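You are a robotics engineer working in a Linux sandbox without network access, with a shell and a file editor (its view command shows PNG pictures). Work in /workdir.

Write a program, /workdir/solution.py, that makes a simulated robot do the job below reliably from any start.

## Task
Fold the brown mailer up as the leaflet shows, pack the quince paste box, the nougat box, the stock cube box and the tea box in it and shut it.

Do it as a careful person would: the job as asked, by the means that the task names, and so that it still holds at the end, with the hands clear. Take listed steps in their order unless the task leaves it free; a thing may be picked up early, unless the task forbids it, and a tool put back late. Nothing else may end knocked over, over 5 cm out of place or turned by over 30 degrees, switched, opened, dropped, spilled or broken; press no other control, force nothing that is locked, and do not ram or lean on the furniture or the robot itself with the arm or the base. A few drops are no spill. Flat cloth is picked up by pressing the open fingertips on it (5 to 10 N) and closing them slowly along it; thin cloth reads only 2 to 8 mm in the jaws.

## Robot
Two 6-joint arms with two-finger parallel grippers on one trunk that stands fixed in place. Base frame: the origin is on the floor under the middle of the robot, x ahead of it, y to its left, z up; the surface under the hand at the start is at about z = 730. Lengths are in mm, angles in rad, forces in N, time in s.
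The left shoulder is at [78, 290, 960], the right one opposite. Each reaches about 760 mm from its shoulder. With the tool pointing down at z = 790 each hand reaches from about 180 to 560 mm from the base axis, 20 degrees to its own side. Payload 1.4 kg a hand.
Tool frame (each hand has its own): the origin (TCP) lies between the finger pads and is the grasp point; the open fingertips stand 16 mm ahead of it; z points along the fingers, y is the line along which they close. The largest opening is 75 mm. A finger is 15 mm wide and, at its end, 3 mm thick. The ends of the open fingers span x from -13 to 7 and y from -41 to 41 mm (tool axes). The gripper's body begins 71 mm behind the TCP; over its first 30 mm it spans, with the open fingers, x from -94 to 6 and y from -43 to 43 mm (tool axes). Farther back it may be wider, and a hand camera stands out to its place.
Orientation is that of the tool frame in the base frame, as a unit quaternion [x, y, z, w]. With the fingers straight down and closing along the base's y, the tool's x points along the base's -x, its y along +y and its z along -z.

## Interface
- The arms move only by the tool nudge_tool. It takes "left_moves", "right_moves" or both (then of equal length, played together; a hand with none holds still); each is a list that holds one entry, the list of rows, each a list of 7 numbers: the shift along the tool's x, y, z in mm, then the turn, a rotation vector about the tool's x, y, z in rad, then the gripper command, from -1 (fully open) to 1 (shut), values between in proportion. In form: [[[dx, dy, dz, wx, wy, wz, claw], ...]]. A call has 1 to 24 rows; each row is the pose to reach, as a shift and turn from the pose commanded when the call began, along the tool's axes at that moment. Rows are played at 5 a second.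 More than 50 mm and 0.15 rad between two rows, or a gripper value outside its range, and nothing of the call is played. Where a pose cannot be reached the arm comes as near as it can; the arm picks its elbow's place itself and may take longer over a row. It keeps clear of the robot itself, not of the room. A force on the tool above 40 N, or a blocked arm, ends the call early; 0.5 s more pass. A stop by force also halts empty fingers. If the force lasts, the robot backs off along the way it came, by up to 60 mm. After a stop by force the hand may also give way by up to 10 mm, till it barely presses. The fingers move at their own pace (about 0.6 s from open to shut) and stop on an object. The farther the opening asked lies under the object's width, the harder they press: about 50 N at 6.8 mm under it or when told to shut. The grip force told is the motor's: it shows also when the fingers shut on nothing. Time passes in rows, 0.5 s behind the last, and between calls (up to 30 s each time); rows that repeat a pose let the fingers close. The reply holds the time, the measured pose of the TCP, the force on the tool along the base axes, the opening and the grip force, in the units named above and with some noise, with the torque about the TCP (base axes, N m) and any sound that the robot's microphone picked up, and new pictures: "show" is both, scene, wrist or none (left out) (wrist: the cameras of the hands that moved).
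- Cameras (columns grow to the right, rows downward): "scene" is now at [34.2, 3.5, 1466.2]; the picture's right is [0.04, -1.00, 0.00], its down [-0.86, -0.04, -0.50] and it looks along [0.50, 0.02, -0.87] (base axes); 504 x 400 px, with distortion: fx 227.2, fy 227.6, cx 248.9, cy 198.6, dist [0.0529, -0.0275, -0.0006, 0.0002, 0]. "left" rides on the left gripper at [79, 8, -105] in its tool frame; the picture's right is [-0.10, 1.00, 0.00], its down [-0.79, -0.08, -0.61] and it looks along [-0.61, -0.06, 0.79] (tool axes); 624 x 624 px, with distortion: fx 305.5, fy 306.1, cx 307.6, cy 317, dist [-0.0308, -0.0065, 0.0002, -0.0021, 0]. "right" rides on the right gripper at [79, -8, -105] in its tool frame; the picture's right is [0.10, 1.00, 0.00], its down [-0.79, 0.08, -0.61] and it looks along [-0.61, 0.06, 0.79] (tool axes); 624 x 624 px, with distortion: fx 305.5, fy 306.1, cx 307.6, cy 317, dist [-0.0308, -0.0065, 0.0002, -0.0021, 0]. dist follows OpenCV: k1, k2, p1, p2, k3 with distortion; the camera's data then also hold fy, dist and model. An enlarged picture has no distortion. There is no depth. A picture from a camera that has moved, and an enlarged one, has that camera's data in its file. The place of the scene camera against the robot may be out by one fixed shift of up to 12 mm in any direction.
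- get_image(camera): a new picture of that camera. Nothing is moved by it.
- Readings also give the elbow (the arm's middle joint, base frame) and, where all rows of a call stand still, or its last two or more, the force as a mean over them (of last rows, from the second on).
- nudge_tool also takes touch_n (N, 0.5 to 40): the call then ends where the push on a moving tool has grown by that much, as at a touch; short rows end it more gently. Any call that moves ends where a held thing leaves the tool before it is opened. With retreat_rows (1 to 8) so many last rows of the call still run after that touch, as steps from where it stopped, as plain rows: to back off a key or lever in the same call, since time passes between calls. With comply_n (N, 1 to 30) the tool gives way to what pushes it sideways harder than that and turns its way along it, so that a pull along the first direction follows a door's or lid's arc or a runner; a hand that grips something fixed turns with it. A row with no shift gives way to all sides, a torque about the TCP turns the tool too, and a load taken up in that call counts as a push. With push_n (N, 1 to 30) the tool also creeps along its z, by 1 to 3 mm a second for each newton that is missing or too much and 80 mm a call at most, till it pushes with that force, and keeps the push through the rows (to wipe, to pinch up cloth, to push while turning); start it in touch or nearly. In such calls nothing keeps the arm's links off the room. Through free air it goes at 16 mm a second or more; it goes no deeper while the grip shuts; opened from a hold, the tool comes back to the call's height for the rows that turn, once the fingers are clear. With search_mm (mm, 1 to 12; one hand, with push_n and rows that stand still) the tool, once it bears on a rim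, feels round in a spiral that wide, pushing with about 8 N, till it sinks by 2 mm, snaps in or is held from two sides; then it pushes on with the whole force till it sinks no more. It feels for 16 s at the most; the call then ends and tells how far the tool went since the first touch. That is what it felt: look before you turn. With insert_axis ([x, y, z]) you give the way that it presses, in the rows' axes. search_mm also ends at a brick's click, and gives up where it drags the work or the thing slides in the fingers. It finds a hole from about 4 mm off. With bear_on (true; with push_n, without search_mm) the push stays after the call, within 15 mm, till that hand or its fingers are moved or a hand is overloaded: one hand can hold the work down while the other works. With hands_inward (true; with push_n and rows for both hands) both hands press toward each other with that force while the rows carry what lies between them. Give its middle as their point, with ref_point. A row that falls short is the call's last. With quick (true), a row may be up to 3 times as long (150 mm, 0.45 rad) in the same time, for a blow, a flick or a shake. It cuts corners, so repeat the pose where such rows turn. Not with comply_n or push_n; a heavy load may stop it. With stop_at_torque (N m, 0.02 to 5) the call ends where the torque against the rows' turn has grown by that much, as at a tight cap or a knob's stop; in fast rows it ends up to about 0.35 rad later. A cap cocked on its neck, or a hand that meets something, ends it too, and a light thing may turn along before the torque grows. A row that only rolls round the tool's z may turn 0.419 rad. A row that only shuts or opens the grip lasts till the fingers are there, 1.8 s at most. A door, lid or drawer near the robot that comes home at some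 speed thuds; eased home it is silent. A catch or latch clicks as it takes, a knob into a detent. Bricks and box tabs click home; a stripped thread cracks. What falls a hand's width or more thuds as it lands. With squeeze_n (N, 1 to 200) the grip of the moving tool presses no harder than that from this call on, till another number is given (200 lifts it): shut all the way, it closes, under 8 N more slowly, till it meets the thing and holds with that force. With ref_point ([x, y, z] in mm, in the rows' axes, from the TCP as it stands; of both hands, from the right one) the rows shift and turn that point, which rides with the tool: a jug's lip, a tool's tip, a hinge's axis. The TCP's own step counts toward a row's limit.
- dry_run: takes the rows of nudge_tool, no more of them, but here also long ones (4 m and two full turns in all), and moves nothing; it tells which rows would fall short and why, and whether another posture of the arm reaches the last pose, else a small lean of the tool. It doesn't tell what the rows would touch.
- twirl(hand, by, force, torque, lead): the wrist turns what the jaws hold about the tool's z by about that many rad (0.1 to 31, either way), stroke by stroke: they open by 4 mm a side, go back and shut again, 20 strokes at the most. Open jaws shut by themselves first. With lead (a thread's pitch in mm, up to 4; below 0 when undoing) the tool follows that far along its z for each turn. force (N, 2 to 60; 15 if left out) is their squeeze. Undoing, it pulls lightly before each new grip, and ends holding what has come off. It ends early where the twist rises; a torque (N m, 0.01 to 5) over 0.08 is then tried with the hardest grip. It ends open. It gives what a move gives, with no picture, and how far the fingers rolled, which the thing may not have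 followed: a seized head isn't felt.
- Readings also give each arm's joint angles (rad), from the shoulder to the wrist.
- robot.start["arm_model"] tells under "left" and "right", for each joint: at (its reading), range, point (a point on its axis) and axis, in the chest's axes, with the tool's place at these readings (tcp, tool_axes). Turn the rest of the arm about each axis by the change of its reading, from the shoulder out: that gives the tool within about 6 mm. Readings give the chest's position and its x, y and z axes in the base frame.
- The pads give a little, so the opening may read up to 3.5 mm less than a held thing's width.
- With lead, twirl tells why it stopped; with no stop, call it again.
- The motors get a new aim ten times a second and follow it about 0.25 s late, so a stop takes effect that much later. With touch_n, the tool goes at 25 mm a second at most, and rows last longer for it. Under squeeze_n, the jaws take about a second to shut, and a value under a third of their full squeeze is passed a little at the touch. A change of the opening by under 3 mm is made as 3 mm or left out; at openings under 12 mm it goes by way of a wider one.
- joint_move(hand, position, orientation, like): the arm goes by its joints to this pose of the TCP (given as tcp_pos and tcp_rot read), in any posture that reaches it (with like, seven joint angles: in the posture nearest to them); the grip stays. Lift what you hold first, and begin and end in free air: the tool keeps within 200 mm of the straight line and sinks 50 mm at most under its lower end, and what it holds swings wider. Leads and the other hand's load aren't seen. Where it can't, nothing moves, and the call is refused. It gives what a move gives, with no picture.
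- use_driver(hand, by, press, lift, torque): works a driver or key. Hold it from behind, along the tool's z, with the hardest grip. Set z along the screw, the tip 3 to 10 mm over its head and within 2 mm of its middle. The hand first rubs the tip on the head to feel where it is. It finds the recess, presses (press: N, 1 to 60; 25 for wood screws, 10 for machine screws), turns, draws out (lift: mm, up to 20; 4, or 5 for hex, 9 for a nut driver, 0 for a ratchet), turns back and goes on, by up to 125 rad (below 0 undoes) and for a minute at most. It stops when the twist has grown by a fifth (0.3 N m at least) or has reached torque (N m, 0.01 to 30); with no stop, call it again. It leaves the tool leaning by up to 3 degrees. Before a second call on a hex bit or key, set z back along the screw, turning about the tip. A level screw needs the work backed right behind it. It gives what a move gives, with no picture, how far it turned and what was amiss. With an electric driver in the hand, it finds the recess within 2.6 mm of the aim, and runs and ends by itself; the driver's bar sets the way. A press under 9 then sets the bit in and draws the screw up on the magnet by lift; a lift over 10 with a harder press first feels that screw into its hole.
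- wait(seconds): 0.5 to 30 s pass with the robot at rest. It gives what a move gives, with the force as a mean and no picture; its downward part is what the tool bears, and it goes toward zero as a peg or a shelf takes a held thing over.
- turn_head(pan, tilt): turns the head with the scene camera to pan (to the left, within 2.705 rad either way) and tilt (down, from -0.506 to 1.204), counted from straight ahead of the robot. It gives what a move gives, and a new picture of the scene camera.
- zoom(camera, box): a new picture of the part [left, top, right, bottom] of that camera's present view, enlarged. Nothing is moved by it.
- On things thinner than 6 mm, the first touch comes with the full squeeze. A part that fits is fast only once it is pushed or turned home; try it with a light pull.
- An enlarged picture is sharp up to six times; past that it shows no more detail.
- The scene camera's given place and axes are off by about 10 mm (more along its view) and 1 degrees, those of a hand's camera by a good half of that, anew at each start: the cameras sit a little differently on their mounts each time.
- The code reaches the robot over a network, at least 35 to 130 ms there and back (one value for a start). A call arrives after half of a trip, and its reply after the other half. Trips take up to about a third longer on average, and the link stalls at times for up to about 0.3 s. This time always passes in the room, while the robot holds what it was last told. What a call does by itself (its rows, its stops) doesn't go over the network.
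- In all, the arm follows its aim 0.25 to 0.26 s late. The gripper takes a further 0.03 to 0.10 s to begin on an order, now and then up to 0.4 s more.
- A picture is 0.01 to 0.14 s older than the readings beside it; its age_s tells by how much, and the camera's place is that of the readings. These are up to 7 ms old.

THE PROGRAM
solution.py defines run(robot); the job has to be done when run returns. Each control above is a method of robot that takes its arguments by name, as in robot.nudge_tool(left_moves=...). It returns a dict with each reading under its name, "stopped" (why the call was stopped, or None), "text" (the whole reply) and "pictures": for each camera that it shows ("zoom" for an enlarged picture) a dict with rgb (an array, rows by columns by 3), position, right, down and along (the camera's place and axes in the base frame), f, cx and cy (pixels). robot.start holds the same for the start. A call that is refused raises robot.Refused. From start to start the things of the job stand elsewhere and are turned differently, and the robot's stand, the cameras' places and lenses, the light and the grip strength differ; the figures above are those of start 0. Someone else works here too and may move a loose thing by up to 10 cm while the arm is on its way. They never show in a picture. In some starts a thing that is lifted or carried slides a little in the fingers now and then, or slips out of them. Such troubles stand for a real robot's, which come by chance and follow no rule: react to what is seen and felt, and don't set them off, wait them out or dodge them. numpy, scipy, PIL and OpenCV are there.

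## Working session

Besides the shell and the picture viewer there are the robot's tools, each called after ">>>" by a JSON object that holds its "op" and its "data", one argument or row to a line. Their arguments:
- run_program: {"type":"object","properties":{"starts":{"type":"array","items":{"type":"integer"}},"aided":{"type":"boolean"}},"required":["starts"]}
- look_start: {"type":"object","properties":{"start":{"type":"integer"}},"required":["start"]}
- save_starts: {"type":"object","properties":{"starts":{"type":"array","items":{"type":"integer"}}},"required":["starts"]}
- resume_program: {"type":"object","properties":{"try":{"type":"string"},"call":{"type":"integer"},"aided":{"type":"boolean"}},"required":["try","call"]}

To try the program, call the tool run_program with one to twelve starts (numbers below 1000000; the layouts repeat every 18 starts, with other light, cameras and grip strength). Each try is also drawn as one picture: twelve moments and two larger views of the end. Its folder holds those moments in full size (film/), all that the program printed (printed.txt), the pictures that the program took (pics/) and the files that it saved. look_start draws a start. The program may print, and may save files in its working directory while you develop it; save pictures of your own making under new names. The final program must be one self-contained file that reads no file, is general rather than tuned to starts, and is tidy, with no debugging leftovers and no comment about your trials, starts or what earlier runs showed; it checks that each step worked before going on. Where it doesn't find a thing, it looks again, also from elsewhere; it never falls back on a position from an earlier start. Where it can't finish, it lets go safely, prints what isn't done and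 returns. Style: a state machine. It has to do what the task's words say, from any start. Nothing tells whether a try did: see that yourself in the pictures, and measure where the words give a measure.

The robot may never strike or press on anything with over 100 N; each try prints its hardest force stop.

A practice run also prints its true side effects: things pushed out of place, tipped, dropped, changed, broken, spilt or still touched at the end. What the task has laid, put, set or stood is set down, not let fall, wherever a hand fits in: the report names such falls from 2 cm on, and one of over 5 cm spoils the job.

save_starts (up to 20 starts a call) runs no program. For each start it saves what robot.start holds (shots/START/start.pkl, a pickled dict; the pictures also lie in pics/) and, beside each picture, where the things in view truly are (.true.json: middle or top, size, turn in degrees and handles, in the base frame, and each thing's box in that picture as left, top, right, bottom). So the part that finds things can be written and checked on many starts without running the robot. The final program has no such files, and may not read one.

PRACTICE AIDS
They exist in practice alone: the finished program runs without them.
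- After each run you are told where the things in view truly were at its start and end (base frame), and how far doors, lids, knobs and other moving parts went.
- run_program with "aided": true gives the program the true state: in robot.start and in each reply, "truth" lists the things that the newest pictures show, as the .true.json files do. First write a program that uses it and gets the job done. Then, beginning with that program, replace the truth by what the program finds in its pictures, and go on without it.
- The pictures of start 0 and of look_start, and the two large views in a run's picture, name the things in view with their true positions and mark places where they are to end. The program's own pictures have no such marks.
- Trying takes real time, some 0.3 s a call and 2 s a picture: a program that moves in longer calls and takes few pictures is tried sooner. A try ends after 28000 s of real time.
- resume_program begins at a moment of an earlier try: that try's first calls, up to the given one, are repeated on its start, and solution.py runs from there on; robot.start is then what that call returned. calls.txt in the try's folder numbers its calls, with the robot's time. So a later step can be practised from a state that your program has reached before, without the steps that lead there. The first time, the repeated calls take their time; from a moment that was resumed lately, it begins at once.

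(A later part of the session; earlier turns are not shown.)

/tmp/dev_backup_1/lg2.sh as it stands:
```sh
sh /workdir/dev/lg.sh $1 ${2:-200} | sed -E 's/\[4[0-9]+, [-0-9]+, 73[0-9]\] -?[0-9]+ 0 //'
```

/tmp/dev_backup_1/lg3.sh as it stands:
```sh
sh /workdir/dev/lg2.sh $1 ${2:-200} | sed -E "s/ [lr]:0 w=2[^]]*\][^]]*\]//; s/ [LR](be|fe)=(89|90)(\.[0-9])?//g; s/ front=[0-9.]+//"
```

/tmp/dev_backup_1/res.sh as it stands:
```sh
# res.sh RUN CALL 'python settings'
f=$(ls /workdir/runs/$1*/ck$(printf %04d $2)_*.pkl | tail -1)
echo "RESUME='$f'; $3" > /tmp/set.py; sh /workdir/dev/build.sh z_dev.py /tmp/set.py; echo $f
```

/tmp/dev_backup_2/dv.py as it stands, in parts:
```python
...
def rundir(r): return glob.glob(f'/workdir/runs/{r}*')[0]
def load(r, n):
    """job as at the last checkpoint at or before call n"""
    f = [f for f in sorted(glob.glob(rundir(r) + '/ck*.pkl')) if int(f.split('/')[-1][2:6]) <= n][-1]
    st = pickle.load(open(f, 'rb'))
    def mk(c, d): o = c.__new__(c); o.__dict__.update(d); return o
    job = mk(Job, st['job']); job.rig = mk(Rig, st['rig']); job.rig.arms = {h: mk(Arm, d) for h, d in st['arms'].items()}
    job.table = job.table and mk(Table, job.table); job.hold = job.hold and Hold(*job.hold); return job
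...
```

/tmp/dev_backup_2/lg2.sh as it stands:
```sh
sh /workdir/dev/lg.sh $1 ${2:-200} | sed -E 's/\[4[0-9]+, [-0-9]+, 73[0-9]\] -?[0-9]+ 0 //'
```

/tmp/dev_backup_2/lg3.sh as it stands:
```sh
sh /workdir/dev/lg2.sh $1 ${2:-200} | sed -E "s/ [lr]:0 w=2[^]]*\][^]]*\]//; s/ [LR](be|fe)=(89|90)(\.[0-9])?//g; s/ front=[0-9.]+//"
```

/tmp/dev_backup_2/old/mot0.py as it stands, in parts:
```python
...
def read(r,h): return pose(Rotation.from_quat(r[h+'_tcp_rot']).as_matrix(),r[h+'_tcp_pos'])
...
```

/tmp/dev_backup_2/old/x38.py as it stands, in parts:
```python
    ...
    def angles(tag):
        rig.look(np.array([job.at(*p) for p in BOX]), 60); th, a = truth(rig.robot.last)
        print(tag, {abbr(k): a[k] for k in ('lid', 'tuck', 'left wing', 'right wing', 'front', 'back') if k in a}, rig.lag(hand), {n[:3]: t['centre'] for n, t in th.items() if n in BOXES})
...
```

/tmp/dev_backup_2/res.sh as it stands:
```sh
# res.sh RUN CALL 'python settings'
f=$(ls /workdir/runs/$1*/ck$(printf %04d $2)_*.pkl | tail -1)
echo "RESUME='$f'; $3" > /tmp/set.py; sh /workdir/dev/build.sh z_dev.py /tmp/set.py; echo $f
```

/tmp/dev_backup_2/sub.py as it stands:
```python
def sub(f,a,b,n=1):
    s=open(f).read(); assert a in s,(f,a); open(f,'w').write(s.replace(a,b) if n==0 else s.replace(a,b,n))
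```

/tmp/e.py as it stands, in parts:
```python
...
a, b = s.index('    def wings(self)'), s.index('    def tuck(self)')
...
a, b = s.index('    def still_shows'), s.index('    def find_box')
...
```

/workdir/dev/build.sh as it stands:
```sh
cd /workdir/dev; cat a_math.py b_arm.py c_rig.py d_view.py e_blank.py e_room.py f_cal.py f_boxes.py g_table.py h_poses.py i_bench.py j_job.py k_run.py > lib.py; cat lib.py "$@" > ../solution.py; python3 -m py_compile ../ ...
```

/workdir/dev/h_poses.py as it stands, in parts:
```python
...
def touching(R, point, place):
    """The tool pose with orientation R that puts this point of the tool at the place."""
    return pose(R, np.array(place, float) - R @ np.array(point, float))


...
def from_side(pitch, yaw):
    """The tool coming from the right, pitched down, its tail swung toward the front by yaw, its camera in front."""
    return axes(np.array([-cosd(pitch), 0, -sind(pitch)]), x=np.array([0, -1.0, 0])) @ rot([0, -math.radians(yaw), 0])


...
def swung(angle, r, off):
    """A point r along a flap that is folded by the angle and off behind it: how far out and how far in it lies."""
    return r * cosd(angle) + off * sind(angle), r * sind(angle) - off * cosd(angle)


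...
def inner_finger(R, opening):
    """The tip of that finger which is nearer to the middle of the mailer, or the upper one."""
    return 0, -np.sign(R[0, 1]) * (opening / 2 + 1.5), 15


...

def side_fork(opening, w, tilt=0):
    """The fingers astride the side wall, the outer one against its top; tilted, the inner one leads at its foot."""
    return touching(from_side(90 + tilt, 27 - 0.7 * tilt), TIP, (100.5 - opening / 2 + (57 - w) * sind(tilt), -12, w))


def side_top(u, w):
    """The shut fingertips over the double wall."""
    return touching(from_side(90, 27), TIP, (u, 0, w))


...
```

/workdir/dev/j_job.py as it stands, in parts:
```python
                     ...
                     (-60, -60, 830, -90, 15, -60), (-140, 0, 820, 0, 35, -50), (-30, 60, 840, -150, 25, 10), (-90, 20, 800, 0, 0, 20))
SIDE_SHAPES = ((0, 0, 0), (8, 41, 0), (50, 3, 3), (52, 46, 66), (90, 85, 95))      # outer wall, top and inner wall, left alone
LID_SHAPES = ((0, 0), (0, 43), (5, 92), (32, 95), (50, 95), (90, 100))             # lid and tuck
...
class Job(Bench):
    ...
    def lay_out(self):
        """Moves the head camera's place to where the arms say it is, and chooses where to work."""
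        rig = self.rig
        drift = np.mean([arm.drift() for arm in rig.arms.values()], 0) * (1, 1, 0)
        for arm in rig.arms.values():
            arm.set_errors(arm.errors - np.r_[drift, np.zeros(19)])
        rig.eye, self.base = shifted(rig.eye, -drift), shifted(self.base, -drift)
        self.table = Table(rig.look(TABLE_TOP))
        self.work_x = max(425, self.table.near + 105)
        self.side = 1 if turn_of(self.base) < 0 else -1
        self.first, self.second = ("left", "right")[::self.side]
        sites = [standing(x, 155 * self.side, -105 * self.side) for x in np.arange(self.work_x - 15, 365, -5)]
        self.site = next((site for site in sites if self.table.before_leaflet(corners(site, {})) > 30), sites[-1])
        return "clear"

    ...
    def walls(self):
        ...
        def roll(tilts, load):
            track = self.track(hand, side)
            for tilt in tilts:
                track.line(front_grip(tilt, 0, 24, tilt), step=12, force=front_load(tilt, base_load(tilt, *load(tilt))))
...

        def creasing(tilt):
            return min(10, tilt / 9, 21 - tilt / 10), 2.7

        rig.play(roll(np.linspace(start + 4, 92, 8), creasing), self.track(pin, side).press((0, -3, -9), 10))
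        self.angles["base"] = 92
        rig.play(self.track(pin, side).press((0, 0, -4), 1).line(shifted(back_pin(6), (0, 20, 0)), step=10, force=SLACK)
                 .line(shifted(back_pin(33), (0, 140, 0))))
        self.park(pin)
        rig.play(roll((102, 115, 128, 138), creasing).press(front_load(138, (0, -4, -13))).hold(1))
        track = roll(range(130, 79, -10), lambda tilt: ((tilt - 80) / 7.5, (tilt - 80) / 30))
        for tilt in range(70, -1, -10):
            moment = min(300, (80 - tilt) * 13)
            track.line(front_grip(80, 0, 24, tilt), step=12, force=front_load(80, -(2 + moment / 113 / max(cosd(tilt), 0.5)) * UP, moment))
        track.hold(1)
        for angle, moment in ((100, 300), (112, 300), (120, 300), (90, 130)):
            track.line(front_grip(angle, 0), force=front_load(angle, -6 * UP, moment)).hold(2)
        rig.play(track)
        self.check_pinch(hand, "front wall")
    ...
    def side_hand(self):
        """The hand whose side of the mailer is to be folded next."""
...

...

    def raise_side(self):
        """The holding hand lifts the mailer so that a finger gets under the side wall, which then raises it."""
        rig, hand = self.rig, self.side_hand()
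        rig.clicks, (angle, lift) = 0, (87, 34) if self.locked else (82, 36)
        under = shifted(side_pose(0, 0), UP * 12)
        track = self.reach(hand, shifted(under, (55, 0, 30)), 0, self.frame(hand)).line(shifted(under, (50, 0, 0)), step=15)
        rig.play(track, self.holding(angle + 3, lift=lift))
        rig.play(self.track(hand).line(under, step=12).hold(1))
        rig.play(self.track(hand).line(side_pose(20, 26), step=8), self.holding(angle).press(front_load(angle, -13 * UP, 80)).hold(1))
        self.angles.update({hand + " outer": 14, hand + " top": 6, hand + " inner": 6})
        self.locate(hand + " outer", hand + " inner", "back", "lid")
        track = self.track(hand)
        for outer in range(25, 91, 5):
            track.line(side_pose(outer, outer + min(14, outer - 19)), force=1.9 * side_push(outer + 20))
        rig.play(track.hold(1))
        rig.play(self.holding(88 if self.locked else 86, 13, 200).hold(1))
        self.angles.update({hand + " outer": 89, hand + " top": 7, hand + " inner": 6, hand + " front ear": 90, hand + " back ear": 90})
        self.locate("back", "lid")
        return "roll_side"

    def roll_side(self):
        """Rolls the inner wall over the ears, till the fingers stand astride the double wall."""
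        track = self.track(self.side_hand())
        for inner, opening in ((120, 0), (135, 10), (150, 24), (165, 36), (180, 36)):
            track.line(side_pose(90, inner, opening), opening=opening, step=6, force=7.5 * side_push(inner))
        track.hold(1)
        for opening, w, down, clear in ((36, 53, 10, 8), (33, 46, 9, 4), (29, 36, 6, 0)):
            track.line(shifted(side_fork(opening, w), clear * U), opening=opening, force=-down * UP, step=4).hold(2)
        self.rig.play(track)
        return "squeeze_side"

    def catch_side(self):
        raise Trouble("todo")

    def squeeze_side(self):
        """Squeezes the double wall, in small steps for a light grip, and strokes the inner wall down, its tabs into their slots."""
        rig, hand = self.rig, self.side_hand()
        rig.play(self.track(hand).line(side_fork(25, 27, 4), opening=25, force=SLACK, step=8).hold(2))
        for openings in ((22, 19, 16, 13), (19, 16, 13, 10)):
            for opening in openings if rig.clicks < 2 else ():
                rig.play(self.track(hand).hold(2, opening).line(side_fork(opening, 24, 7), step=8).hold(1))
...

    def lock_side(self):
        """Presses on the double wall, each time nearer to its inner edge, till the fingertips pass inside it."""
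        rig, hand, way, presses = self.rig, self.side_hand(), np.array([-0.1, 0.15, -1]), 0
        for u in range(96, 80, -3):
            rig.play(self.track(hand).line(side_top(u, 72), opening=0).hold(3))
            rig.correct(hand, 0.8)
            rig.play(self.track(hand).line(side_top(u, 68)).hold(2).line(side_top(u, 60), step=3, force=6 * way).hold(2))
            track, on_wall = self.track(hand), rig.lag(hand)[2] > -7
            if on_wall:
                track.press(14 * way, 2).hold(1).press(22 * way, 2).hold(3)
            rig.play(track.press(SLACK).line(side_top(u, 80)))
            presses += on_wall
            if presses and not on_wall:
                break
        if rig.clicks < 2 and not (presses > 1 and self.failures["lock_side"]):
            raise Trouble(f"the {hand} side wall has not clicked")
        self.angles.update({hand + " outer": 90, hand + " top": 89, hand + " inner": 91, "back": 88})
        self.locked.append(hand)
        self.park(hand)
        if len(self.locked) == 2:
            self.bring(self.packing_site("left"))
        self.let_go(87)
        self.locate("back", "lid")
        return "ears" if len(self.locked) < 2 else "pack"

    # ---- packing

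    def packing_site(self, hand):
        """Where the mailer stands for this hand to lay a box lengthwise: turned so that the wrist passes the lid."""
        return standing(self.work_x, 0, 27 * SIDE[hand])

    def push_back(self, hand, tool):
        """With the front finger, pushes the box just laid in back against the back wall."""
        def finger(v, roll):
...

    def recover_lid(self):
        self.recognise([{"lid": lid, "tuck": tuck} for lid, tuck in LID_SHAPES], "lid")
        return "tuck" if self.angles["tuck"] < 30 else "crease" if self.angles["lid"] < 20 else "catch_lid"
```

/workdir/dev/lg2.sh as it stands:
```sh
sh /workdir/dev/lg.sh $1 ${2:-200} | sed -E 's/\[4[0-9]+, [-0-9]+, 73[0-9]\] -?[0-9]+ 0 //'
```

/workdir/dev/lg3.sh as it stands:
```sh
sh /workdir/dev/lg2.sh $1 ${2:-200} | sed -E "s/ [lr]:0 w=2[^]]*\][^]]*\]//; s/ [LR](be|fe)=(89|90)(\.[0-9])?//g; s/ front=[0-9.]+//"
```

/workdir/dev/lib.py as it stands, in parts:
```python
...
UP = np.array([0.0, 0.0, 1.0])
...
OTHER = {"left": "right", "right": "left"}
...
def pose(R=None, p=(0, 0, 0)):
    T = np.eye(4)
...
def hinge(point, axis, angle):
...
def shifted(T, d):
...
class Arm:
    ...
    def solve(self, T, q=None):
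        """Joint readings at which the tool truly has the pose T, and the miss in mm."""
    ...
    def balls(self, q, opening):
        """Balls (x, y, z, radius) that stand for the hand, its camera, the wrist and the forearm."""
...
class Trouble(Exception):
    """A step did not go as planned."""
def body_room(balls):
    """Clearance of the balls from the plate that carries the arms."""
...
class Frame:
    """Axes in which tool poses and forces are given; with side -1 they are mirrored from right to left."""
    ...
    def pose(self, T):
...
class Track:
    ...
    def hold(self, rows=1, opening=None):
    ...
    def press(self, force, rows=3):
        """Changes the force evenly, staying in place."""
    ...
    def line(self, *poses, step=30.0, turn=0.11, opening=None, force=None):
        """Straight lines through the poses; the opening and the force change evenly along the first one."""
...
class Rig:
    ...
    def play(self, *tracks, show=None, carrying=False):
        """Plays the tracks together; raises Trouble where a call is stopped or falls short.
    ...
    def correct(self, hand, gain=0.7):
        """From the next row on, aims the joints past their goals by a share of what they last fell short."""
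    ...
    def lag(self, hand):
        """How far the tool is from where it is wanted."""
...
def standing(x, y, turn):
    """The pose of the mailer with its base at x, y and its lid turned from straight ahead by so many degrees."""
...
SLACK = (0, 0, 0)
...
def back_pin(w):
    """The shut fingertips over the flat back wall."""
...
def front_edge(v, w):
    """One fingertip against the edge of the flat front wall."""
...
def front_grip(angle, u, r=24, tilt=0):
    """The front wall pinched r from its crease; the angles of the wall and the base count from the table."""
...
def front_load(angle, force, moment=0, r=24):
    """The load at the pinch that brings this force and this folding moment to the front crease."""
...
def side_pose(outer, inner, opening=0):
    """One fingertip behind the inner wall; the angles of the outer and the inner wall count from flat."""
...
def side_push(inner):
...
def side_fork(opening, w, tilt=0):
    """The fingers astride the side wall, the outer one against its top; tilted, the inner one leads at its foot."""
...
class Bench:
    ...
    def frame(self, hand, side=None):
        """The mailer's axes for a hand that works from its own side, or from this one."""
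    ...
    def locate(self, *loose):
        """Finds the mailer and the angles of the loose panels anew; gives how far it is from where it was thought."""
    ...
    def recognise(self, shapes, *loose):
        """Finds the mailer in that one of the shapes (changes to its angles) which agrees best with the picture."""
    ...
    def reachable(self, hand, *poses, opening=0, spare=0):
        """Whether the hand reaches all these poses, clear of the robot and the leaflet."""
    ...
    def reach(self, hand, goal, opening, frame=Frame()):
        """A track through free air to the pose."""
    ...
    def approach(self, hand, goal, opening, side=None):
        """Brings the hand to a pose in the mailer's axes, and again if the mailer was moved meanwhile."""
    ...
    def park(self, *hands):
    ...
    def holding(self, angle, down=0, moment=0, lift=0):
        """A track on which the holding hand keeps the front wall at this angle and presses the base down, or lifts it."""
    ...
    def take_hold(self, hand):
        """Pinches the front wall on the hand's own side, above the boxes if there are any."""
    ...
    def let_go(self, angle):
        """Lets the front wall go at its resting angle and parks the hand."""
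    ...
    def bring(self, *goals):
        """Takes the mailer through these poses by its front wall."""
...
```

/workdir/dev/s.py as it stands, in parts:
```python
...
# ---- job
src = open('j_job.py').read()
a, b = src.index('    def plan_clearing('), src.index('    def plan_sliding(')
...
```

```bash
cd /workdir/dev; cat fake.py; cat > t.py <<'EOF'
from dv import *
for run in ('108_start50', '108_start39', '108_start40', '108_start42', '103_start3', '103_start13'):
    f = sorted(glob.glob(rundir(run) + '/ck*_walls.pkl'))[0]; job = load(run, int(f.split('/')[-1][2:6]))
    arm, pin = job.rig.arms[job.first], job.rig.arms[job.second]
    for y0 in (155, 165, 172):
        worst = {}
        for dx, dy, dt in itertools.product((-10, 10), (-16, 16), (-4, 4)):
            F = Frame(standing(job.site[0, 3] + dx, (y0 + dy) * job.side, (-105 + dt) * job.side), job.side)
            def chk(name, a, T, q=None):
                q, miss = a.solve(F.pose(T), q); m = np.minimum(q - a.low, a.high - q).min() - miss / 200
                w = worst.setdefault(name, [9, 9, 999]); w[:] = min(w[0], m), min(w[1], q[2]), min(w[2], body_room(a.balls(q, 30))); return q
            chk('pin', pin, back_pin(2.6)); chk('pin70', pin, back_pin(70)); chk('edge', arm, front_edge(-123, 50)); chk('edge0', arm, front_edge(-119, 0))
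            chk('pre', arm, front_grip(23, 0, 75, 23)); q = chk('g20', arm, front_grip(20, 0, 24, 20))
            for t in (50, 92, 115, 128, 138): q = chk(f'g{t}' if t == 138 else 'mid', arm, front_grip(t, 0, 24, t), q)
            chk('f120', arm, front_grip(120, 0))
        print(run[4:], y0, ' '.join(f'{k}:{v[0]:.2f}/{v[1]:.2f}/{v[2]:.0f}' for k, v in worst.items()))
EOF
python3 t.py
```

```text
"""Offline kinematic check of the whole job with a robot that follows perfectly."""
import sys, pickle, json, glob, time
import lib
from lib import *
np.set_printoptions(precision=0, suppress=True, linewidth=190)
class FakeRobot:
    def __init__(s, start): s.start = start
    def wait(s, **k): return dict(text='')
    def joint_move(s, **k): return dict(text='')
    Refused = KeyError
def fake(n, verbose=False, mirror=False):
    start = pickle.load(open(f'/workdir/shots/{n}/start.pkl', 'rb'))
    tj = json.load(open(glob.glob(f'/workdir/shots/{n}/pics/*scene.true.json')[0])); things = tj if isinstance(tj, list) else tj.get('things', tj.get('truth'))
    th = {t['name']: t for t in things}
    for f in glob.glob(f'/workdir/shots/{n}/pics/*.true.json'):
        tj = json.load(open(f))
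        for t in (tj if isinstance(tj, list) else tj.get('things', tj.get('truth'))): th.setdefault(t['name'], t)
    job = Job(FakeRobot(start)); rig = job.rig; log = {}; cur = ['']
    def play(*tracks, **k):
        tracks = [t for t in tracks if t.rows]
        for i in range(max(len(t.rows) for t in tracks)):
            for t in tracks: t.arm.q, t.arm.opening, t.arm.force = t.rows[min(i, len(t.rows) - 1)]
            B = {h: a.balls(a.q, a.opening) for h, a in rig.arms.items()}; C = [a.balls(a.q + a.strain(a.q, a.force), a.opening) for a in rig.arms.values()]; L = log.setdefault(cur[0], dict(body=999, arms=999, leaf=999, elbow=999, mail=999, up=999, rows=0)); L['rows'] += 1
            L['body'] = min(L['body'], *[body_room(b) for b in C]); L['arms'] = min(L['arms'], room_between(*C))
            L['elbow'] = min(L['elbow'], *[100 * a.q[2] for a in rig.arms.values()])
            if job.table:
                L['leaf'] = min(L['leaf'], *[job.table.before_leaflet(b, b[:, 3]) for b in B.values()])
                if cur[0].startswith('pack'): L['up'] = min(L['up'], *[room_to_panels(b[12:], panel_poses(job.base, job.angles)) for b in B.values()])
                if verbose:
                    for h, b in B.items():
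                        if cur[0].startswith('pack'):
                            for name, T in panel_poses(job.base, job.angles).items():
                                r = [room_to_panels(b[k:k+1], {name: T}) for k in range(12, len(b))] if room_to_panels(b[12:], {name: T}) < 3 else [9]
                                if min(r) < 3: print(cur[0], i, h, name, 12 + np.argmin(r), round(min(r)), carry(inv(job.base), b[12 + np.argmin(r), :3]))
                        if job.table.before_leaflet(b, b[:, 3]) < 5:
                            k = np.argmin([job.table.before_leaflet(x[None], x[3]) for x in b]); print(cur[0], i, h, 'leaf', k, b[k])
        if job.table: L['mail'] = min(L['mail'], job.table.before_leaflet(corners(job.base, job.angles)))
        rig.clicks += 2
    rig.play = play; rig.where = lambda h: rig.arms[h].tool(); rig.look = lambda *a: None; rig.hand_view = lambda h: type('V', (), {'balance': lambda s: np.zeros(2)})(); rig.correct = lambda *a: None; rig.rest = lambda *a: None; rig.lag = lambda h: np.zeros(3); job.recognise = lambda *a: None; rig.squeezes = lambda h: True; lib.fit_mailer = lambda v, b, a, l: (b, a, a['lid']); lib.agreement = lambda *a: 1
    rig.width = lambda h: 2.3 if rig.arms[h].opening < 1 else rig.arms[h].opening + (6 if rig.arms[h].opening > 20 else 1.2)
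    m = th['brown mailer']; base = flat_pose(*m['centre'][:2], math.radians(m['yaw']), TABLE + HALF)
    lib.spot_blank = lambda v: (base, 1); lib.settle_eye = lambda v, b: (rig.eye, b, 1); lib.calibrate = lambda a, v: (len(v), 0); lib.box_shown = lambda *a: 1
    if n < 9:
        d = pickle.load(open(f'/workdir/runs/072_start{n + 18}/survey.pkl', 'rb')); t = RealTable(View(dict(d['wide'][1], rgb=d['wide'][0]), d['eye'], d['balls']))
    else:
        t = RealTable(View(start['pictures']['scene'], rig.eye)); t.near = max(215, np.median(t.foot[:, 0]) - 475); t.left, t.right = min(t.left, 600), max(t.right, -560)
    lib.Table = lambda v: t
    truth = {k: flat_pose(*th[k]['centre'][:2], math.radians(th[k]['yaw']), TABLE + BOXES[k][2] / 2) for k in BOXES}
    job.find_box = lambda name: job.boxes.setdefault(name, truth[name]); lib.fit_box = lambda v, name, near: job.boxes.get(name)
    def locate(*a):
        if cur[0].startswith('place') and abs(math.degrees(wrap(yaw_of(job.base) - yaw_of(job.site)))) < 7.2: job.base = job.base @ MIDDLE @ flat_pose(0, 0, wrap(yaw_of(job.site) - yaw_of(job.base)), 0) @ inv(MIDDLE)
        return 0
    job.locate = locate; job.still_shows = lambda *a: False
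    state = 'survey'; seen = {}; t0 = time.time(); err = ''
    while state != 'done':
        seen[state] = seen.get(state, 0) + 1; cur[0] = f'{state}{seen[state]}'
        if seen[state] > 7: err = 'LOOP ' + state; break
        try: state = getattr(job, state)()
        except Trouble as e:
            import traceback; err = f'{cur[0]}: {e} @' + ','.join(str(f.lineno) for f in traceback.extract_tb(e.__traceback__)[1:-1]); break
    bad = [f"{k}:" + ' '.join(f'{a}={v[a]:.0f}' for a, lim in (('body', 21), ('elbow', 68), ('arms', 22), ('leaf', 10), ('mail', 15), ('up', -30)) if v[a] < lim) for k, v in log.items()]
    print(n, 'm', job.side, 'near %.0f foot %.0f site %.0f' % (t.near, t.foot[:, 0].min(), job.site[0, 3]), {k: v for k, v in seen.items() if k in ('clear', 'place')}, 'rows', sum(v['rows'] for v in log.values()), '%.0fs' % (time.time() - t0), err, '|', '; '.join(b for b in bad if not b.endswith(':')), flush=True)
RealTable = lib.Table
if __name__ == '__main__':
    for n in sys.argv[1:]: fake(int(n.strip('v')), 'v' in n)
start50 155 pin:0.82/1.89/72 pin70:0.82/1.89/74 edge:0.63/1.55/144 edge0:0.78/1.60/135 pre:0.34/1.26/136 g20:0.30/1.47/132 mid:0.21/0.86/64 g138:-0.23/0.06/44 f120:0.84/1.97/105
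start50 165 pin:0.81/1.86/72 pin70:0.81/1.86/74 edge:0.62/1.55/144 edge0:0.77/1.60/135 pre:0.27/1.21/136 g20:0.30/1.43/132 mid:0.27/0.97/64 g138:-0.32/0.20/44 f120:0.82/2.00/105
start50 172 pin:0.80/1.83/72 pin70:0.80/1.84/74 edge:0.62/1.56/144 edge0:0.77/1.61/135 pre:0.22/1.17/136 g20:0.30/1.39/132 mid:0.31/1.03/64 g138:-0.16/0.45/44 f120:0.80/2.02/105
start39 155 pin:0.82/1.89/52 pin70:0.82/1.90/55 edge:0.75/1.75/125 edge0:0.91/1.80/115 pre:0.30/1.42/116 g20:0.25/1.61/112 mid:0.32/1.11/49 g138:-0.08/0.62/27 f120:0.70/2.12/85
start39 165 pin:0.81/1.85/52 pin70:0.81/1.86/55 edge:0.75/1.75/125 edge0:0.91/1.80/115 pre:0.30/1.37/116 g20:0.25/1.56/112 mid:0.37/1.19/49 g138:0.05/0.78/27 f120:0.67/2.15/85
start39 172 pin:0.80/1.83/52 pin70:0.80/1.84/55 edge:0.74/1.75/125 edge0:0.91/1.80/115 pre:0.26/1.34/116 g20:0.25/1.53/112 mid:0.40/1.24/49 g138:0.09/0.87/27 f120:0.65/2.18/85
start40 155 pin:0.78/1.91/72 pin70:0.78/1.92/74 edge:0.52/1.48/144 edge0:0.66/1.53/135 pre:0.14/1.09/136 g20:0.25/1.33/132 mid:0.23/0.96/64 g138:-0.45/0.48/44 f120:0.84/1.97/105
start40 165 pin:0.77/1.88/72 pin70:0.77/1.89/74 edge:0.51/1.48/144 edge0:0.66/1.53/135 pre:0.07/1.03/136 g20:0.25/1.27/132 mid:0.29/1.05/64 g138:-0.18/0.53/44 f120:0.82/2.00/105
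start40 172 pin:0.76/1.86/72 pin70:0.76/1.87/74 edge:0.51/1.48/144 edge0:0.66/1.53/135 pre:0.01/0.98/136 g20:0.25/1.24/132 mid:0.32/1.11/64 g138:-0.05/0.67/44 f120:0.80/2.02/105
start42 155 pin:0.85/1.89/57 pin70:0.85/1.90/59 edge:0.71/1.72/130 edge0:0.87/1.76/120 pre:0.33/1.40/121 g20:0.28/1.60/117 mid:0.29/1.07/53 g138:-0.17/0.52/31 f120:0.72/2.10/90
start42 165 pin:0.84/1.86/57 pin70:0.84/1.87/59 edge:0.71/1.72/130 edge0:0.86/1.77/120 pre:0.29/1.35/121 g20:0.28/1.55/117 mid:0.34/1.15/53 g138:-0.00/0.72/31 f120:0.69/2.13/90
start42 172 pin:0.83/1.83/57 pin70:0.83/1.85/60 edge:0.70/1.72/130 edge0:0.86/1.77/120 pre:0.25/1.32/121 g20:0.28/1.52/117 mid:0.37/1.21/52 g138:0.06/0.82/31 f120:0.67/2.15/90
start3 155 pin:0.81/1.90/47 pin70:0.81/1.91/50 edge:0.77/1.78/120 edge0:0.93/1.82/110 pre:0.31/1.44/111 g20:0.26/1.63/107 mid:0.33/1.14/46 g138:-0.04/0.70/23 f120:0.67/2.15/80
start3 165 pin:0.80/1.87/47 pin70:0.80/1.88/50 edge:0.76/1.78/120 edge0:0.93/1.83/110 pre:0.31/1.39/111 g20:0.26/1.58/107 mid:0.38/1.22/46 g138:0.07/0.84/23 f120:0.65/2.18/80
start3 172 pin:0.79/1.85/47 pin70:0.79/1.86/50 edge:0.76/1.78/120 edge0:0.92/1.83/110 pre:0.27/1.36/111 g20:0.26/1.55/107 mid:0.40/1.27/46 g138:0.11/0.91/23 f120:0.63/2.20/80
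start13 155 pin:0.79/1.90/72 pin70:0.79/1.91/74 edge:0.60/1.51/144 edge0:0.75/1.56/135 pre:0.23/1.14/136 g20:0.26/1.36/132 mid:0.28/0.96/64 g138:-0.39/0.45/44 f120:0.84/1.98/105
start13 165 pin:0.78/1.87/72 pin70:0.78/1.87/74 edge:0.60/1.51/144 edge0:0.75/1.56/135 pre:0.16/1.08/136 g20:0.26/1.31/132 mid:0.34/1.05/64 g138:-0.07/0.54/44 f120:0.81/2.01/105
start13 172 pin:0.77/1.85/72 pin70:0.77/1.85/74 edge:0.59/1.51/144 edge0:0.74/1.56/135 pre:0.11/1.04/136 g20:0.26/1.28/132 mid:0.37/1.11/64 g138:0.03/0.67/44 f120:0.80/2.03/105
```

```bash
cd /workdir/dev; cat > /tmp/e.py <<'EOF'
from sub import sub
sub('j_job.py', "sites = [standing(x, 155 * self.side, -105 * self.side) for x in np.arange(self.work_x - 15, 365, -5)]",
    "sites = [standing(x, 166 * self.side, -105 * self.side) for x in np.arange(self.work_x - 25, 365, -5)]")
sub('j_job.py', '''        rig.play(roll((102, 115, 128, 138), creasing).press(front_load(138, (0, -4, -13))).hold(1))
        track = roll(range(130, 79, -10), lambda''', '''        peak = next((tilt for tilt in (138, 134, 130) if self.reachable(hand, self.frame(hand, side).pose(front_grip(tilt, 0, 24, tilt)))), 126)
        rig.play(roll(np.linspace(102, peak, 4), creasing).press(front_load(peak, (0, -4, -13))).hold(1))
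        track = roll(np.linspace(peak - 8, 80, 6), lambda''')
# side wall: strokes and catch
s = open('j_job.py').read()
a, b = s.index('    def raise_side(self)'), s.index('    def lock_side(self)')
s = s[:a] + '''    def raise_side(self):
        """The holding hand lifts the mailer so that a finger gets under the side wall, which then raises it."""
        rig, hand = self.rig, self.side_hand()
        angle, lift = (87, 34) if self.locked else (82, 36)
        under = shifted(side_pose(0, 0), UP * 12)
        track = self.reach(hand, shifted(under, (55, 0, 30)), 0, self.frame(hand)).line(shifted(under, (50, 0, 0)), step=15)
        rig.play(track, self.holding(angle + 3, lift=lift))
        rig.play(self.track(hand).line(under, step=12).hold(1))
        rig.play(self.track(hand).line(side_pose(20, 26), step=8), self.holding(angle).press(front_load(angle, -13 * UP, 80)).hold(1))
        self.angles.update({hand + " outer": 14, hand + " top": 6, hand + " inner": 6})
        self.locate(hand + " outer", hand + " inner", "back", "lid")
        return self.stand_side(self.track(hand), 25)

    def stand_side(self, track, first):
        """With a fingertip behind the side wall, pushes that on from this angle till it is upright."""
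        hand = self.side_hand()
        for outer in range(first, 91, 5):
            track.line(side_pose(outer, outer + min(14, outer - 19)), force=1.9 * side_push(outer + 20))
        self.rig.play(track.hold(1))
        self.rig.play(self.holding(88 if self.locked else 86, 13, 200).hold(1))
        self.angles.update({hand + " outer": 89, hand + " top": 7, hand + " inner": 6, hand + " front ear": 90, hand + " back ear": 90})
        self.locate("back", "lid")
        return "roll_side"

    def roll_side(self):
        """Rolls the inner wall over the ears, till the fingers stand astride the double wall."""
        track = self.track(self.side_hand())
        for inner, opening in ((120, 0), (135, 10), (150, 24), (165, 36), (180, 36)):
            track.line(side_pose(90, inner, opening), opening=opening, step=6, force=7.5 * side_push(inner))
        return self.straddle_side(track.hold(1), ((36, 53, 10, 8), (33, 46, 9, 4), (29, 36, 6, 0)))

    def straddle_side(self, track, steps):
        for opening, w, down, clear in steps:
            track.line(shifted(side_fork(opening, w), clear * U), opening=opening, force=-down * UP, step=4).hold(2)
        self.rig.play(track)
        return "squeeze_side"

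    def catch_side(self):
        """Gets hold again of a side wall that has sprung back, rolled over or not."""
        hand = self.side_hand()
        outer, top, inner = (self.angles[hand + name] for name in (" outer", " top", " inner"))
        if top + inner < 60:
            start = shifted(side_pose(outer, outer + top + inner), -15 * side_push(outer))
            return self.stand_side(self.approach(hand, shifted(start, (45, 0, 0)), 0).line(start, step=12), 5 * int(outer / 5))

        def fork(angle, w, clear):
            return hinge(98.2 * U, np.array([0, 1.0, 0]), math.radians(90 - angle)) @ shifted(side_fork(38, w), clear * U)

        track = self.approach(hand, fork(outer, 95, 7), 38).line(fork(outer, 60, 7), step=12).hold(1).line(fork(outer, 47, 7), step=4).hold(2)
        for angle in np.linspace(outer, 90, 9):
            track.line(fork(angle, 47, 0), step=6, force=(angle - outer) / (90 - outer + 1) * np.array([-3, 0, -5]))
        return self.straddle_side(track.hold(2), ((33, 43, 8, 0), (29, 36, 6, 0)))

    def squeeze_side(self):
        """Squeezes the double wall, in small steps for a light grip, and strokes the inner wall down, its tabs into their slots."""
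        rig, hand = self.rig, self.side_hand()
        rig.clicks = 0
        rig.play(self.track(hand).line(side_fork(25, 27, 4), opening=25, force=SLACK, step=8).hold(2))
        for wide, push in ((22, 13), (19, 17), (19, 17)):
            for opening in range(wide, 12, -3) if rig.clicks < 2 else ():
                rig.play(self.track(hand).hold(2, opening).line(side_fork(opening, 24, 7), step=8).hold(1))
            if rig.clicks < 2:
                rig.play(self.track(hand).press((push, 0, 0)).press((push, 1.5, -10), 2).press((push, 3.3, -23), 8).hold(1).press(SLACK))
        rig.play(self.track(hand).hold(3, 30).line(side_fork(26, 75)))
        self.angles.update({hand + " outer": 90, hand + " top": 85, hand + " inner": 95})
        self.locate("back", "lid")
        return "lock_side"

''' + s[b:]
open('j_job.py', 'w').write(s)
EOF
PYTHONPATH=. python3 /tmp/e.py; sh res.sh 108_start40 215 "WATCH=('catch_side',); FINE={'catch_side':6}; STOP='ears'"
```

```text
/workdir/runs/108_start40/ck0215_catch_side.pkl
```

>>> {"op": "resume_program", "data": {
  "try": "108_start40",
  "call": 215,
  "aided": true
}}

```text
start 40: the program ran to its end; ended at 510 s after 65 calls; force stops 0; side effects: none; picture: runs/118_start40/film.png
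truly, at the start (base frame, mm): brown mailer middle [420.0, -18.0, 731.0], turned 135.0 degrees; quince paste box middle [510.0, 369.0, 739.0], turned 177.0 degrees; brown mailer inside top [417.0, -21.0, 733.0], turned 135.0 degrees; nougat box middle [420.0, -336.0, 739.0], turned 80.0 degrees; stock cube box middle [382.0, 404.0, 739.0], turned 110.0 degrees; tea box middle [584.0, -266.0, 739.0], turned -46.0 degrees; brown mailer lid middle [300.0, -137.0, 731.0], turned to -0.0 degrees (shut 90.0, open 0.0); brown mailer right front ear middle [394.0, 126.0, 731.0], turned to -0.0 degrees (shut 90.0, open 0.0); brown mailer tuck flap middle [244.0, -193.0, 731.0], turned to -0.0 degrees (shut 90.0, open 0.0); brown mailer back wall middle [359.0, -78.0, 731.0], turned to -0.0 degrees (shut 90.0, open 0.0); brown mailer left lid wing middle [376.0, -214.0, 731.0], turned to 0.0 degrees (shut 90.0, open 0.0); brown mailer right inner wall middle [285.0, 117.0, 731.0], turned to 0.0 degrees (shut 90.0, open 0.0); brown mailer right wall top middle [307.0, 94.0, 731.0], turned to 0.0 degrees (shut 90.0, open 0.0); brown mailer right lid wing middle [223.0, -61.0, 731.0], turned to 0.0 degrees (shut 90.0, open 0.0); brown mailer right outer wall middle [330.0, 72.0, 731.0], turned to -0.0 degrees (shut 90.0, open 0.0); brown mailer left back ear middle [445.0, -162.0, 731.0], turned to 0.0 degrees (shut 90.0, open 0.0)
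truly, at the end (base frame, mm): brown mailer middle [443.0, -18.0, 734.0], turned -93.0 degrees; quince paste box middle [479.0, 433.0, 739.0], turned 180.0 degrees; brown mailer inside top [447.0, -18.0, 735.0], turned -93.0 degrees; nougat box middle [344.0, -436.0, 739.0], turned -1.0 degrees; stock cube box middle [345.0, 435.0, 739.0], turned 0.0 degrees; tea box middle [496.0, -436.0, 739.0], turned 0.0 degrees; brown mailer right inner wall middle [434.0, -208.0, 739.0], turned to -0.3 degrees (shut 90.0, open 0.0); brown mailer right wall top middle [436.0, -177.0, 738.0], turned to -0.3 degrees (shut 90.0, open 0.0); brown mailer right front ear middle [368.0, -134.0, 761.0], turned to 0.0 degrees (shut 90.0, open 0.0); brown mailer right outer wall middle [437.0, -145.0, 737.0], turned to 0.6 degrees (shut 90.0, open 0.0); brown mailer left wall top middle [450.0, 116.0, 779.0], turned to 43.3 degrees (shut 90.0, open 0.0); brown mailer right lid wing middle [522.0, -127.0, 846.0], turned to 0.1 degrees (shut 90.0, open 0.0); brown mailer left inner wall middle [449.0, 90.0, 792.0], turned to 65.2 degrees (shut 90.0, open 0.0); brown mailer left front ear middle [401.0, 82.0, 767.0], turned to 85.1 degrees (shut 90.0, open 0.0)
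truly, parts that move: brown mailer lid turns from 90 (shut) to 0 (open) degrees: -0 at the start, -1.6 to -0 on the way, -1 at the end; brown mailer right front ear turns from 90 (shut) to 0 (open) degrees: -0 at the start, -0 to -0 on the way, 0 at the end; brown mailer tuck flap turns from 90 (shut) to 0 (open) degrees: -0 at the start, -0 to -0 on the way, -0 at the end; brown mailer back wall turns from 90 (shut) to 0 (open) degrees: -0 at the start, -0 to 92.3 on the way, 76.5 at the end; brown mailer left lid wing turns from 90 (shut) to 0 (open) degrees: 0 at the start, -1.2 to 0.3 on the way, 0.3 at the end; brown mailer right inner wall turns from 90 (shut) to 0 (open) degrees: 0 at the start, -0.4 to 0 on the way, -0.3 at the end; brown mailer right wall top turns from 90 (shut) to 0 (open) degrees: 0 at the start, -0.3 to 0 on the way, -0.3 at the end; brown mailer right lid wing turns from 90 (shut) to 0 (open) degrees: 0 at the start, 0 to 0.1 on the way, 0.1 at the end
!! 269 lock_side the mailer is not seen as it should be lock_side:1832,locate:1196
lock_side: the mailer is not seen as it should be
```

```bash
cd /workdir/dev; sh lg3.sh 118_start40 200 | grep -v "agree" | cut -c1-170
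```

```text
== catch_side call 215 t=0 cpu=1
[216]   approach l:6 w=37.8/0 lag=[1 0 0] F=[ 1 -2  1]
[217]   watch back=82 Lbe=87 Lfe=85 Linner=65 Rbe=-57
[218]   approach l:6 w=37.8/0 lag=[ 1 -1  0] F=[ 0 -1  0]
[219]   watch back=82 Lbe=87 Lfe=85 Linner=65 Louter=51 Ltop=47
[220]   straddle_side l:6 w=37.8/0 lag=[ 0 -1  0] F=[-1  0  1]
[221]   watch back=82 Lbe=88 Lfe=85 Linner=67 Louter=52 Ltop=51
[222]   straddle_side l:6 w=37.8/0 lag=[0 0 1] F=[ 0  0 -1]
[223]   watch back=83 Lbe=103 Lfe=86 Linner=66 Louter=60 Ltop=51
[224]   straddle_side l:6 w=38.0/2 lag=[-2  1  5] F=[-6 -5  9]
[225]   watch back=92 Lbe=138 Lfe=88 Linner=67 Louter=77 Ltop=48
[226]   straddle_side l:6 w=35.5/10 lag=[-7  1 15] F=[-2 -2 19]
[227]   watch back=92 Lbe=138 Lfe=88 Linner=84 Louter=80 Ltop=31
[228]   straddle_side l:6 w=32.8/20 lag=[-6  2 22] F=[-3 -5 22]
[229]   watch back=92 Lbe=137 Lfe=88 Linner=92 Louter=81 Ltop=24
== squeeze_side call 229 t=422 cpu=1
[230]   squeeze_side l:4 w=26.3/7 lag=[-3  5 34] F=[-3 -6 17]
[231]   squeeze_side l:4 w=24.2/11 lag=[-1  6 37] F=[-4 -7 17]
[232]   squeeze_side l:4 w=20.2/4 lag=[-1  8 37] F=[-1 -4 16]
[233]   squeeze_side l:4 w=17.0/5 lag=[ 0  9 37] F=[ 0 -3 16]
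[234]   squeeze_side l:4 w=13.3/2 lag=[ 1 10 37] F=[ 0 -4 17]
[235]   squeeze_side l:17 w=12.4/0 lag=[-24 -18   0] F=[-5 -3  2]
[236]   squeeze_side l:4 w=19.0/0 lag=[-29 -18   0] F=[-6 -3  2]
[237]   squeeze_side l:4 w=15.4/0 lag=[-26 -17   0] F=[-4 -1  3]
[238]   squeeze_side l:4 w=12.0/0 lag=[-23 -16   0] F=[-3 -1  1]
[239]   squeeze_side l:17 w=11.9/0 lag=[-26 -25  -9] F=[-5 -2  0]
[240]   squeeze_side l:4 w=18.4/0 lag=[-31 -23  -7] F=[-6 -4  1]
[241]   squeeze_side l:4 w=15.0/0 lag=[-27 -21  -5] F=[-4 -2  1]
[242]   squeeze_side l:4 w=11.6/0 lag=[-24 -20  -5] F=[-2  2  2]
[243]   squeeze_side l:17 w=11.6/0 lag=[-23 -24  -9] F=[-3  0 -1]
[244]   squeeze_side l:5 w=29.6/0 lag=[-10  -3  -5] F=[ 1  4 -1]
[245]   locate [441.4 -16.9] turn -4.4 d=13.9 share=0.96 back=83 lid=1 | true back=83 Lbe=88 Lfe=87 Linner=60 Louter=67 Ltop=43
== lock_side call 245 t=453 cpu=1
[246]   lock_side l:4 w=0.0/41 lag=[0 0 0] F=[-1 -3  0]
[247]   lock_side l:8 w=0.0/41 lag=[ 2 -1  2] F=[0 0 8]
[248]   lock_side l:12 w=0.0/41 lag=[-1 -3 -5] F=[-1 -1 -2]
[249]   lock_side l:4 w=0.0/41 lag=[-1  0  2] F=[-1 -1  1]
[250]   lock_side l:8 w=0.0/40 lag=[ 4 -2  2] F=[ 0 -2  8]
[251]   lock_side l:12 w=0.0/41 lag=[ 0 -2 -6] F=[ 0  1 -2]
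[252]   lock_side l:4 w=0.0/41 lag=[0 1 1] F=[0 0 1]
[253]   lock_side l:8 w=0.0/41 lag=[7 0 1] F=[-1 -1  8]
[254]   lock_side l:12 w=0.0/40 lag=[ 1 -3 -6] F=[-1 -2 -1]
[255]   lock_side l:4 w=0.0/40 lag=[0 1 0] F=[-1 -1  1]
[256]   lock_side l:8 w=0.0/40 lag=[8 0 1] F=[ 0 -1  7]
[257]   lock_side l:12 w=0.0/41 lag=[ 0 -4 -6] F=[ 0 -1 -2]
[258]   lock_side l:4 w=0.0/41 lag=[1 0 2] F=[-1 -1  2]
[259]   lock_side l:8 w=0.0/41 lag=[9 0 1] F=[ 0 -2  7]
[260]   lock_side l:12 w=0.0/41 lag=[ 0 -4 -9] F=[ 0  1 -2]
[261]   lock_side l:4 w=0.0/40 lag=[-1 -1 -2] F=[-2 -2  1]
[262]   lock_side l:8 w=0.0/41 lag=[9 0 0] F=[ 0 -1  7]
[263]   lock_side l:12 w=0.0/41 lag=[-1 -2 -8] F=[ 2  0 -1]
[264]   park l:15 w=75.0/0 lag=[ 0 -1  0] F=[0 2 0]
[265]   let_go r:8 w=30.2/0 lag=[ 0 -1 -2] F=[ 0  0 -1]
[266]   park r:18 w=74.8/0 lag=[-1 -1 -1] F=[-1 -2 -2]
!! lock_side Trouble('the mailer is not seen as it should be') lock_side:1832,locate:1196
[270] FAIL [443, -18, 734] -93 1 Lfe=85 Linner=65 Ltop=43
== recover call 270 t=503 cpu=2
[274]   park r:1 w=74.8/0 lag=[-1 -1 -1] F=[-1 -1 -1]
[275]   park l:1 w=75.0/0 lag=[0 0 0] F=[ 2 -3 -2]
[279]   locate [447.2 -15.6] turn -1.6 d=0.3 share=0.61 right outer=3 back=73 lid=3 | true [443, -18, 734] -93 1 Lfe=85 Linner=65 Ltop=43
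== ears call 279 t=508 cpu=5
[280] END [443, -18, 734] -93 1 Lfe=85 Linner=65 Ltop=43
time 507.5
```

```bash
cd /workdir/dev; cat > /tmp/e.py <<'EOF'
from sub import sub
sub('h_poses.py', 'def side_fork(', '''def side_lever(outer, lean, off=0):
    """The lower one of the open fingertips behind the outer wall, the other one leaning clear of its top."""
    R = from_side(outer - lean, 27)
    out, up = swung(outer, 46, 3 + off)
    return touching(R, np.multiply(inner_finger(R, 38), (1, -1, 1)), (98.2 + out, -12, up))


def side_fork(''')
s = open('j_job.py').read()
a, b = s.index('    def catch_side(self)'), s.index('    # ---- packing')
s = s[:a] + '''    def catch_side(self):
        """Gets hold again of a side wall that has sprung back, rolled over or not."""
        hand = self.side_hand()
        outer, top, inner = (self.angles[hand + name] for name in SIDE_PANELS)
        if top + inner < 60:
            start = shifted(side_pose(outer, outer + top + inner), -15 * side_push(outer))
            return self.stand_side(self.approach(hand, shifted(start, (45, 0, 0)), 0).line(start, step=12), 5 * int(outer / 5))
        start = side_lever(outer, 18, 10)
        track = self.approach(hand, shifted(start, (35, 0, 35)), 38).line(start, step=12)
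        for share in np.linspace(0, 1, 9):
            angle = outer + (90 - outer) * share
            track.line(side_lever(angle, 18), step=6, force=5 * share * side_push(angle))
        return self.straddle_side(track.hold(2).line(side_lever(90, 0), turn=0.06), ((33, 43, 8, -5), (29, 36, 6, 0)))

    def squeeze_side(self):
        """Squeezes the double wall, in small steps for a light grip, and strokes the inner wall down, its tabs into their slots."""
        rig, hand = self.rig, self.side_hand()
        rig.clicks = 0
        rig.play(self.track(hand).line(side_fork(25, 27, 4), opening=25, force=SLACK, step=8).hold(2))
        if rig.lag(hand)[2] > 12:
            raise Trouble(f"the fingers are not astride the {hand} side wall")
        for wide, push in ((22, 13), (19, 17), (19, 17)):
            for opening in range(wide, 12, -3) if rig.clicks < 2 else ():
                rig.play(self.track(hand).hold(2, opening).line(side_fork(opening, 24, 7), step=8).hold(1))
            if rig.clicks < 2:
                rig.play(self.track(hand).press((push, 0, 0)).press((push, 1.5, -10), 2).press((push, 3.3, -23), 8).hold(1).press(SLACK))
        rig.play(self.track(hand).hold(3, 30).line(side_fork(26, 75)))
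        if rig.clicks < 2:
            raise Trouble(f"the {hand} side wall has not clicked")
        self.angles.update({hand + " outer": 90, hand + " top": 85, hand + " inner": 95})
        self.locate("back", "lid")
        return "lock_side"

    def see_side(self):
        """Finds the shape of the side wall in work; gives the angle of its outer wall."""
        names = [self.side_hand() + name for name in SIDE_PANELS]
        self.recognise([dict(zip(names, shape)) for shape in SIDE_SHAPES], names[0], "back", "lid")
        return self.angles[names[0]]

    def lock_side(self):
        """Presses on the double wall, each time nearer to its inner edge, till the fingertips pass inside it."""
        rig, hand, way, presses = self.rig, self.side_hand(), np.array([-0.1, 0.15, -1]), 0
        self.approach(hand, side_top(96, 80), 0)
        for u in range(96, 80, -3):
            rig.play(self.track(hand).line(side_top(u, 72)).hold(3))
            rig.correct(hand, 0.8)
            rig.play(self.track(hand).line(side_top(u, 68)).hold(2).line(side_top(u, 60), step=3, force=6 * way).hold(2))
            track, on_wall = self.track(hand), rig.lag(hand)[2] > -7
            if on_wall:
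                track.press(14 * way, 2).hold(1).press(22 * way, 2).hold(3)
            rig.play(track.press(SLACK).line(side_top(u, 80)))
            presses += on_wall
            if presses and not on_wall:
                break
        self.park(hand)
        if rig.clicks < 2 and (self.see_side() < 80 or not self.failures["lock_side"]):
            raise Trouble(f"the {hand} side wall is not locked")
        self.angles.update({hand + " outer": 90, hand + " top": 89, hand + " inner": 91, "back": 88})
        self.locked.append(hand)
        if len(self.locked) == 2:
            self.bring(self.packing_site("left"))
        self.let_go(87)
        self.locate("back", "lid")
        return "ears" if len(self.locked) < 2 else "pack"

''' + s[b:]
a, b = s.index('        hand = self.side_hand()\n        names = [hand + name for name in (" outer"'), s.index('    def recover_lid')
s = s[:a] + '''        outer = self.see_side()
        if outer < 15:
            if self.hold:
                self.let_go(87 if self.locked else 62)
            return "ears"
        if not self.hold:
            self.take_hold(OTHER[self.side_hand()])
        self.rig.play(self.holding(88 if self.locked else 86, 13, 200).hold(1))
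        self.locate(*self.loose)
        return "catch_side" if outer < 80 else "lock_side"

''' + s[b:]
s = s.replace('SIDE_SHAPES = (', 'SIDE_PANELS = (" outer", " top", " inner")\nSIDE_SHAPES = (', 1)
open('j_job.py', 'w').write(s)
EOF
PYTHONPATH=. python3 /tmp/e.py; sh res.sh 108_start40 215 "WATCH=('catch_side',); FINE={'catch_side':6}; STOP='ears'"
```

```text
/workdir/runs/108_start40/ck0215_catch_side.pkl
```

>>> {"op": "resume_program", "data": {
  "try": "108_start40",
  "call": 215,
  "aided": true
}}

```text
start 40: the program ran to its end; ended at 512 s after 67 calls; force stops 0; side effects: none; picture: runs/119_start40/film.png
truly, at the start (base frame, mm): brown mailer middle [420.0, -18.0, 731.0], turned 135.0 degrees; quince paste box middle [510.0, 369.0, 739.0], turned 177.0 degrees; brown mailer inside top [417.0, -21.0, 733.0], turned 135.0 degrees; nougat box middle [420.0, -336.0, 739.0], turned 80.0 degrees; stock cube box middle [382.0, 404.0, 739.0], turned 110.0 degrees; tea box middle [584.0, -266.0, 739.0], turned -46.0 degrees; brown mailer lid middle [300.0, -137.0, 731.0], turned to -0.0 degrees (shut 90.0, open 0.0); brown mailer right front ear middle [394.0, 126.0, 731.0], turned to -0.0 degrees (shut 90.0, open 0.0); brown mailer tuck flap middle [244.0, -193.0, 731.0], turned to -0.0 degrees (shut 90.0, open 0.0); brown mailer back wall middle [359.0, -78.0, 731.0], turned to -0.0 degrees (shut 90.0, open 0.0); brown mailer left lid wing middle [376.0, -214.0, 731.0], turned to 0.0 degrees (shut 90.0, open 0.0); brown mailer right inner wall middle [285.0, 117.0, 731.0], turned to 0.0 degrees (shut 90.0, open 0.0); brown mailer right wall top middle [307.0, 94.0, 731.0], turned to 0.0 degrees (shut 90.0, open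 0.0); brown mailer right lid wing middle [223.0, -61.0, 731.0], turned to 0.0 degrees (shut 90.0, open 0.0); brown mailer right outer wall middle [330.0, 72.0, 731.0], turned to -0.0 degrees (shut 90.0, open 0.0); brown mailer left back ear middle [445.0, -162.0, 731.0], turned to 0.0 degrees (shut 90.0, open 0.0)
truly, at the end (base frame, mm): brown mailer middle [426.0, 4.0, 731.0], turned -90.0 degrees; quince paste box middle [479.0, 433.0, 739.0], turned 180.0 degrees; brown mailer inside top [430.0, 4.0, 733.0], turned -90.0 degrees; nougat box middle [344.0, -436.0, 739.0], turned -1.0 degrees; stock cube box middle [345.0, 435.0, 739.0], turned 0.0 degrees; tea box middle [496.0, -436.0, 739.0], turned 0.0 degrees; brown mailer right inner wall middle [425.0, -187.0, 732.0], turned to -0.4 degrees (shut 90.0, open 0.0); brown mailer right wall top middle [425.0, -155.0, 732.0], turned to -0.3 degrees (shut 90.0, open 0.0); brown mailer right front ear middle [367.0, -116.0, 759.0], turned to 0.0 degrees (shut 90.0, open 0.0); brown mailer left lid wing middle [488.0, 111.0, 844.0], turned to -1.0 degrees (shut 90.0, open 0.0); brown mailer left wall top middle [426.0, 99.0, 788.0], turned to 91.6 degrees (shut 90.0, open 0.0); brown mailer left front ear middle [393.0, 99.0, 760.0], turned to 89.5 degrees (shut 90.0, open 0.0); brown mailer right lid wing middle [487.0, -104.0, 844.0], turned to 0.1 degrees (shut 90.0, open 0.0); brown mailer right outer wall middle [425.0, -123.0, 732.0], turned to 0.6 degrees (shut 90.0, open 0.0); brown mailer left outer wall middle [426.0, 102.0, 760.0], turned to 89.5 degrees (shut 90.0, open 0.0); brown mailer left inner wall middle [426.0, 95.0, 760.0], turned to 87.7 degrees (shut 90.0, open 0.0)
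truly, parts that move: brown mailer lid turns from 90 (shut) to 0 (open) degrees: -0 at the start, -0.8 to -0 on the way, -0.5 at the end; brown mailer right front ear turns from 90 (shut) to 0 (open) degrees: -0 at the start, -0 to -0 on the way, 0 at the end; brown mailer tuck flap turns from 90 (shut) to 0 (open) degrees: -0 at the start, -0 to -0 on the way, 0 at the end; brown mailer back wall turns from 90 (shut) to 0 (open) degrees: -0 at the start, -0 to 87.7 on the way, 87.7 at the end; brown mailer left lid wing turns from 90 (shut) to 0 (open) degrees: 0 at the start, -1.1 to 0 on the way, -1 at the end; brown mailer right inner wall turns from 90 (shut) to 0 (open) degrees: 0 at the start, -0.4 to 0 on the way, -0.4 at the end; brown mailer right wall top turns from 90 (shut) to 0 (open) degrees: 0 at the start, -0.3 to 0 on the way, -0.3 at the end; brown mailer right lid wing turns from 90 (shut) to 0 (open) degrees: 0 at the start, 0 to 0.1 on the way, 0.1 at the end
!! 257 squeeze_side the left side wall has not clicked squeeze_side:1815
squeeze_side: the left side wall has not clicked
```

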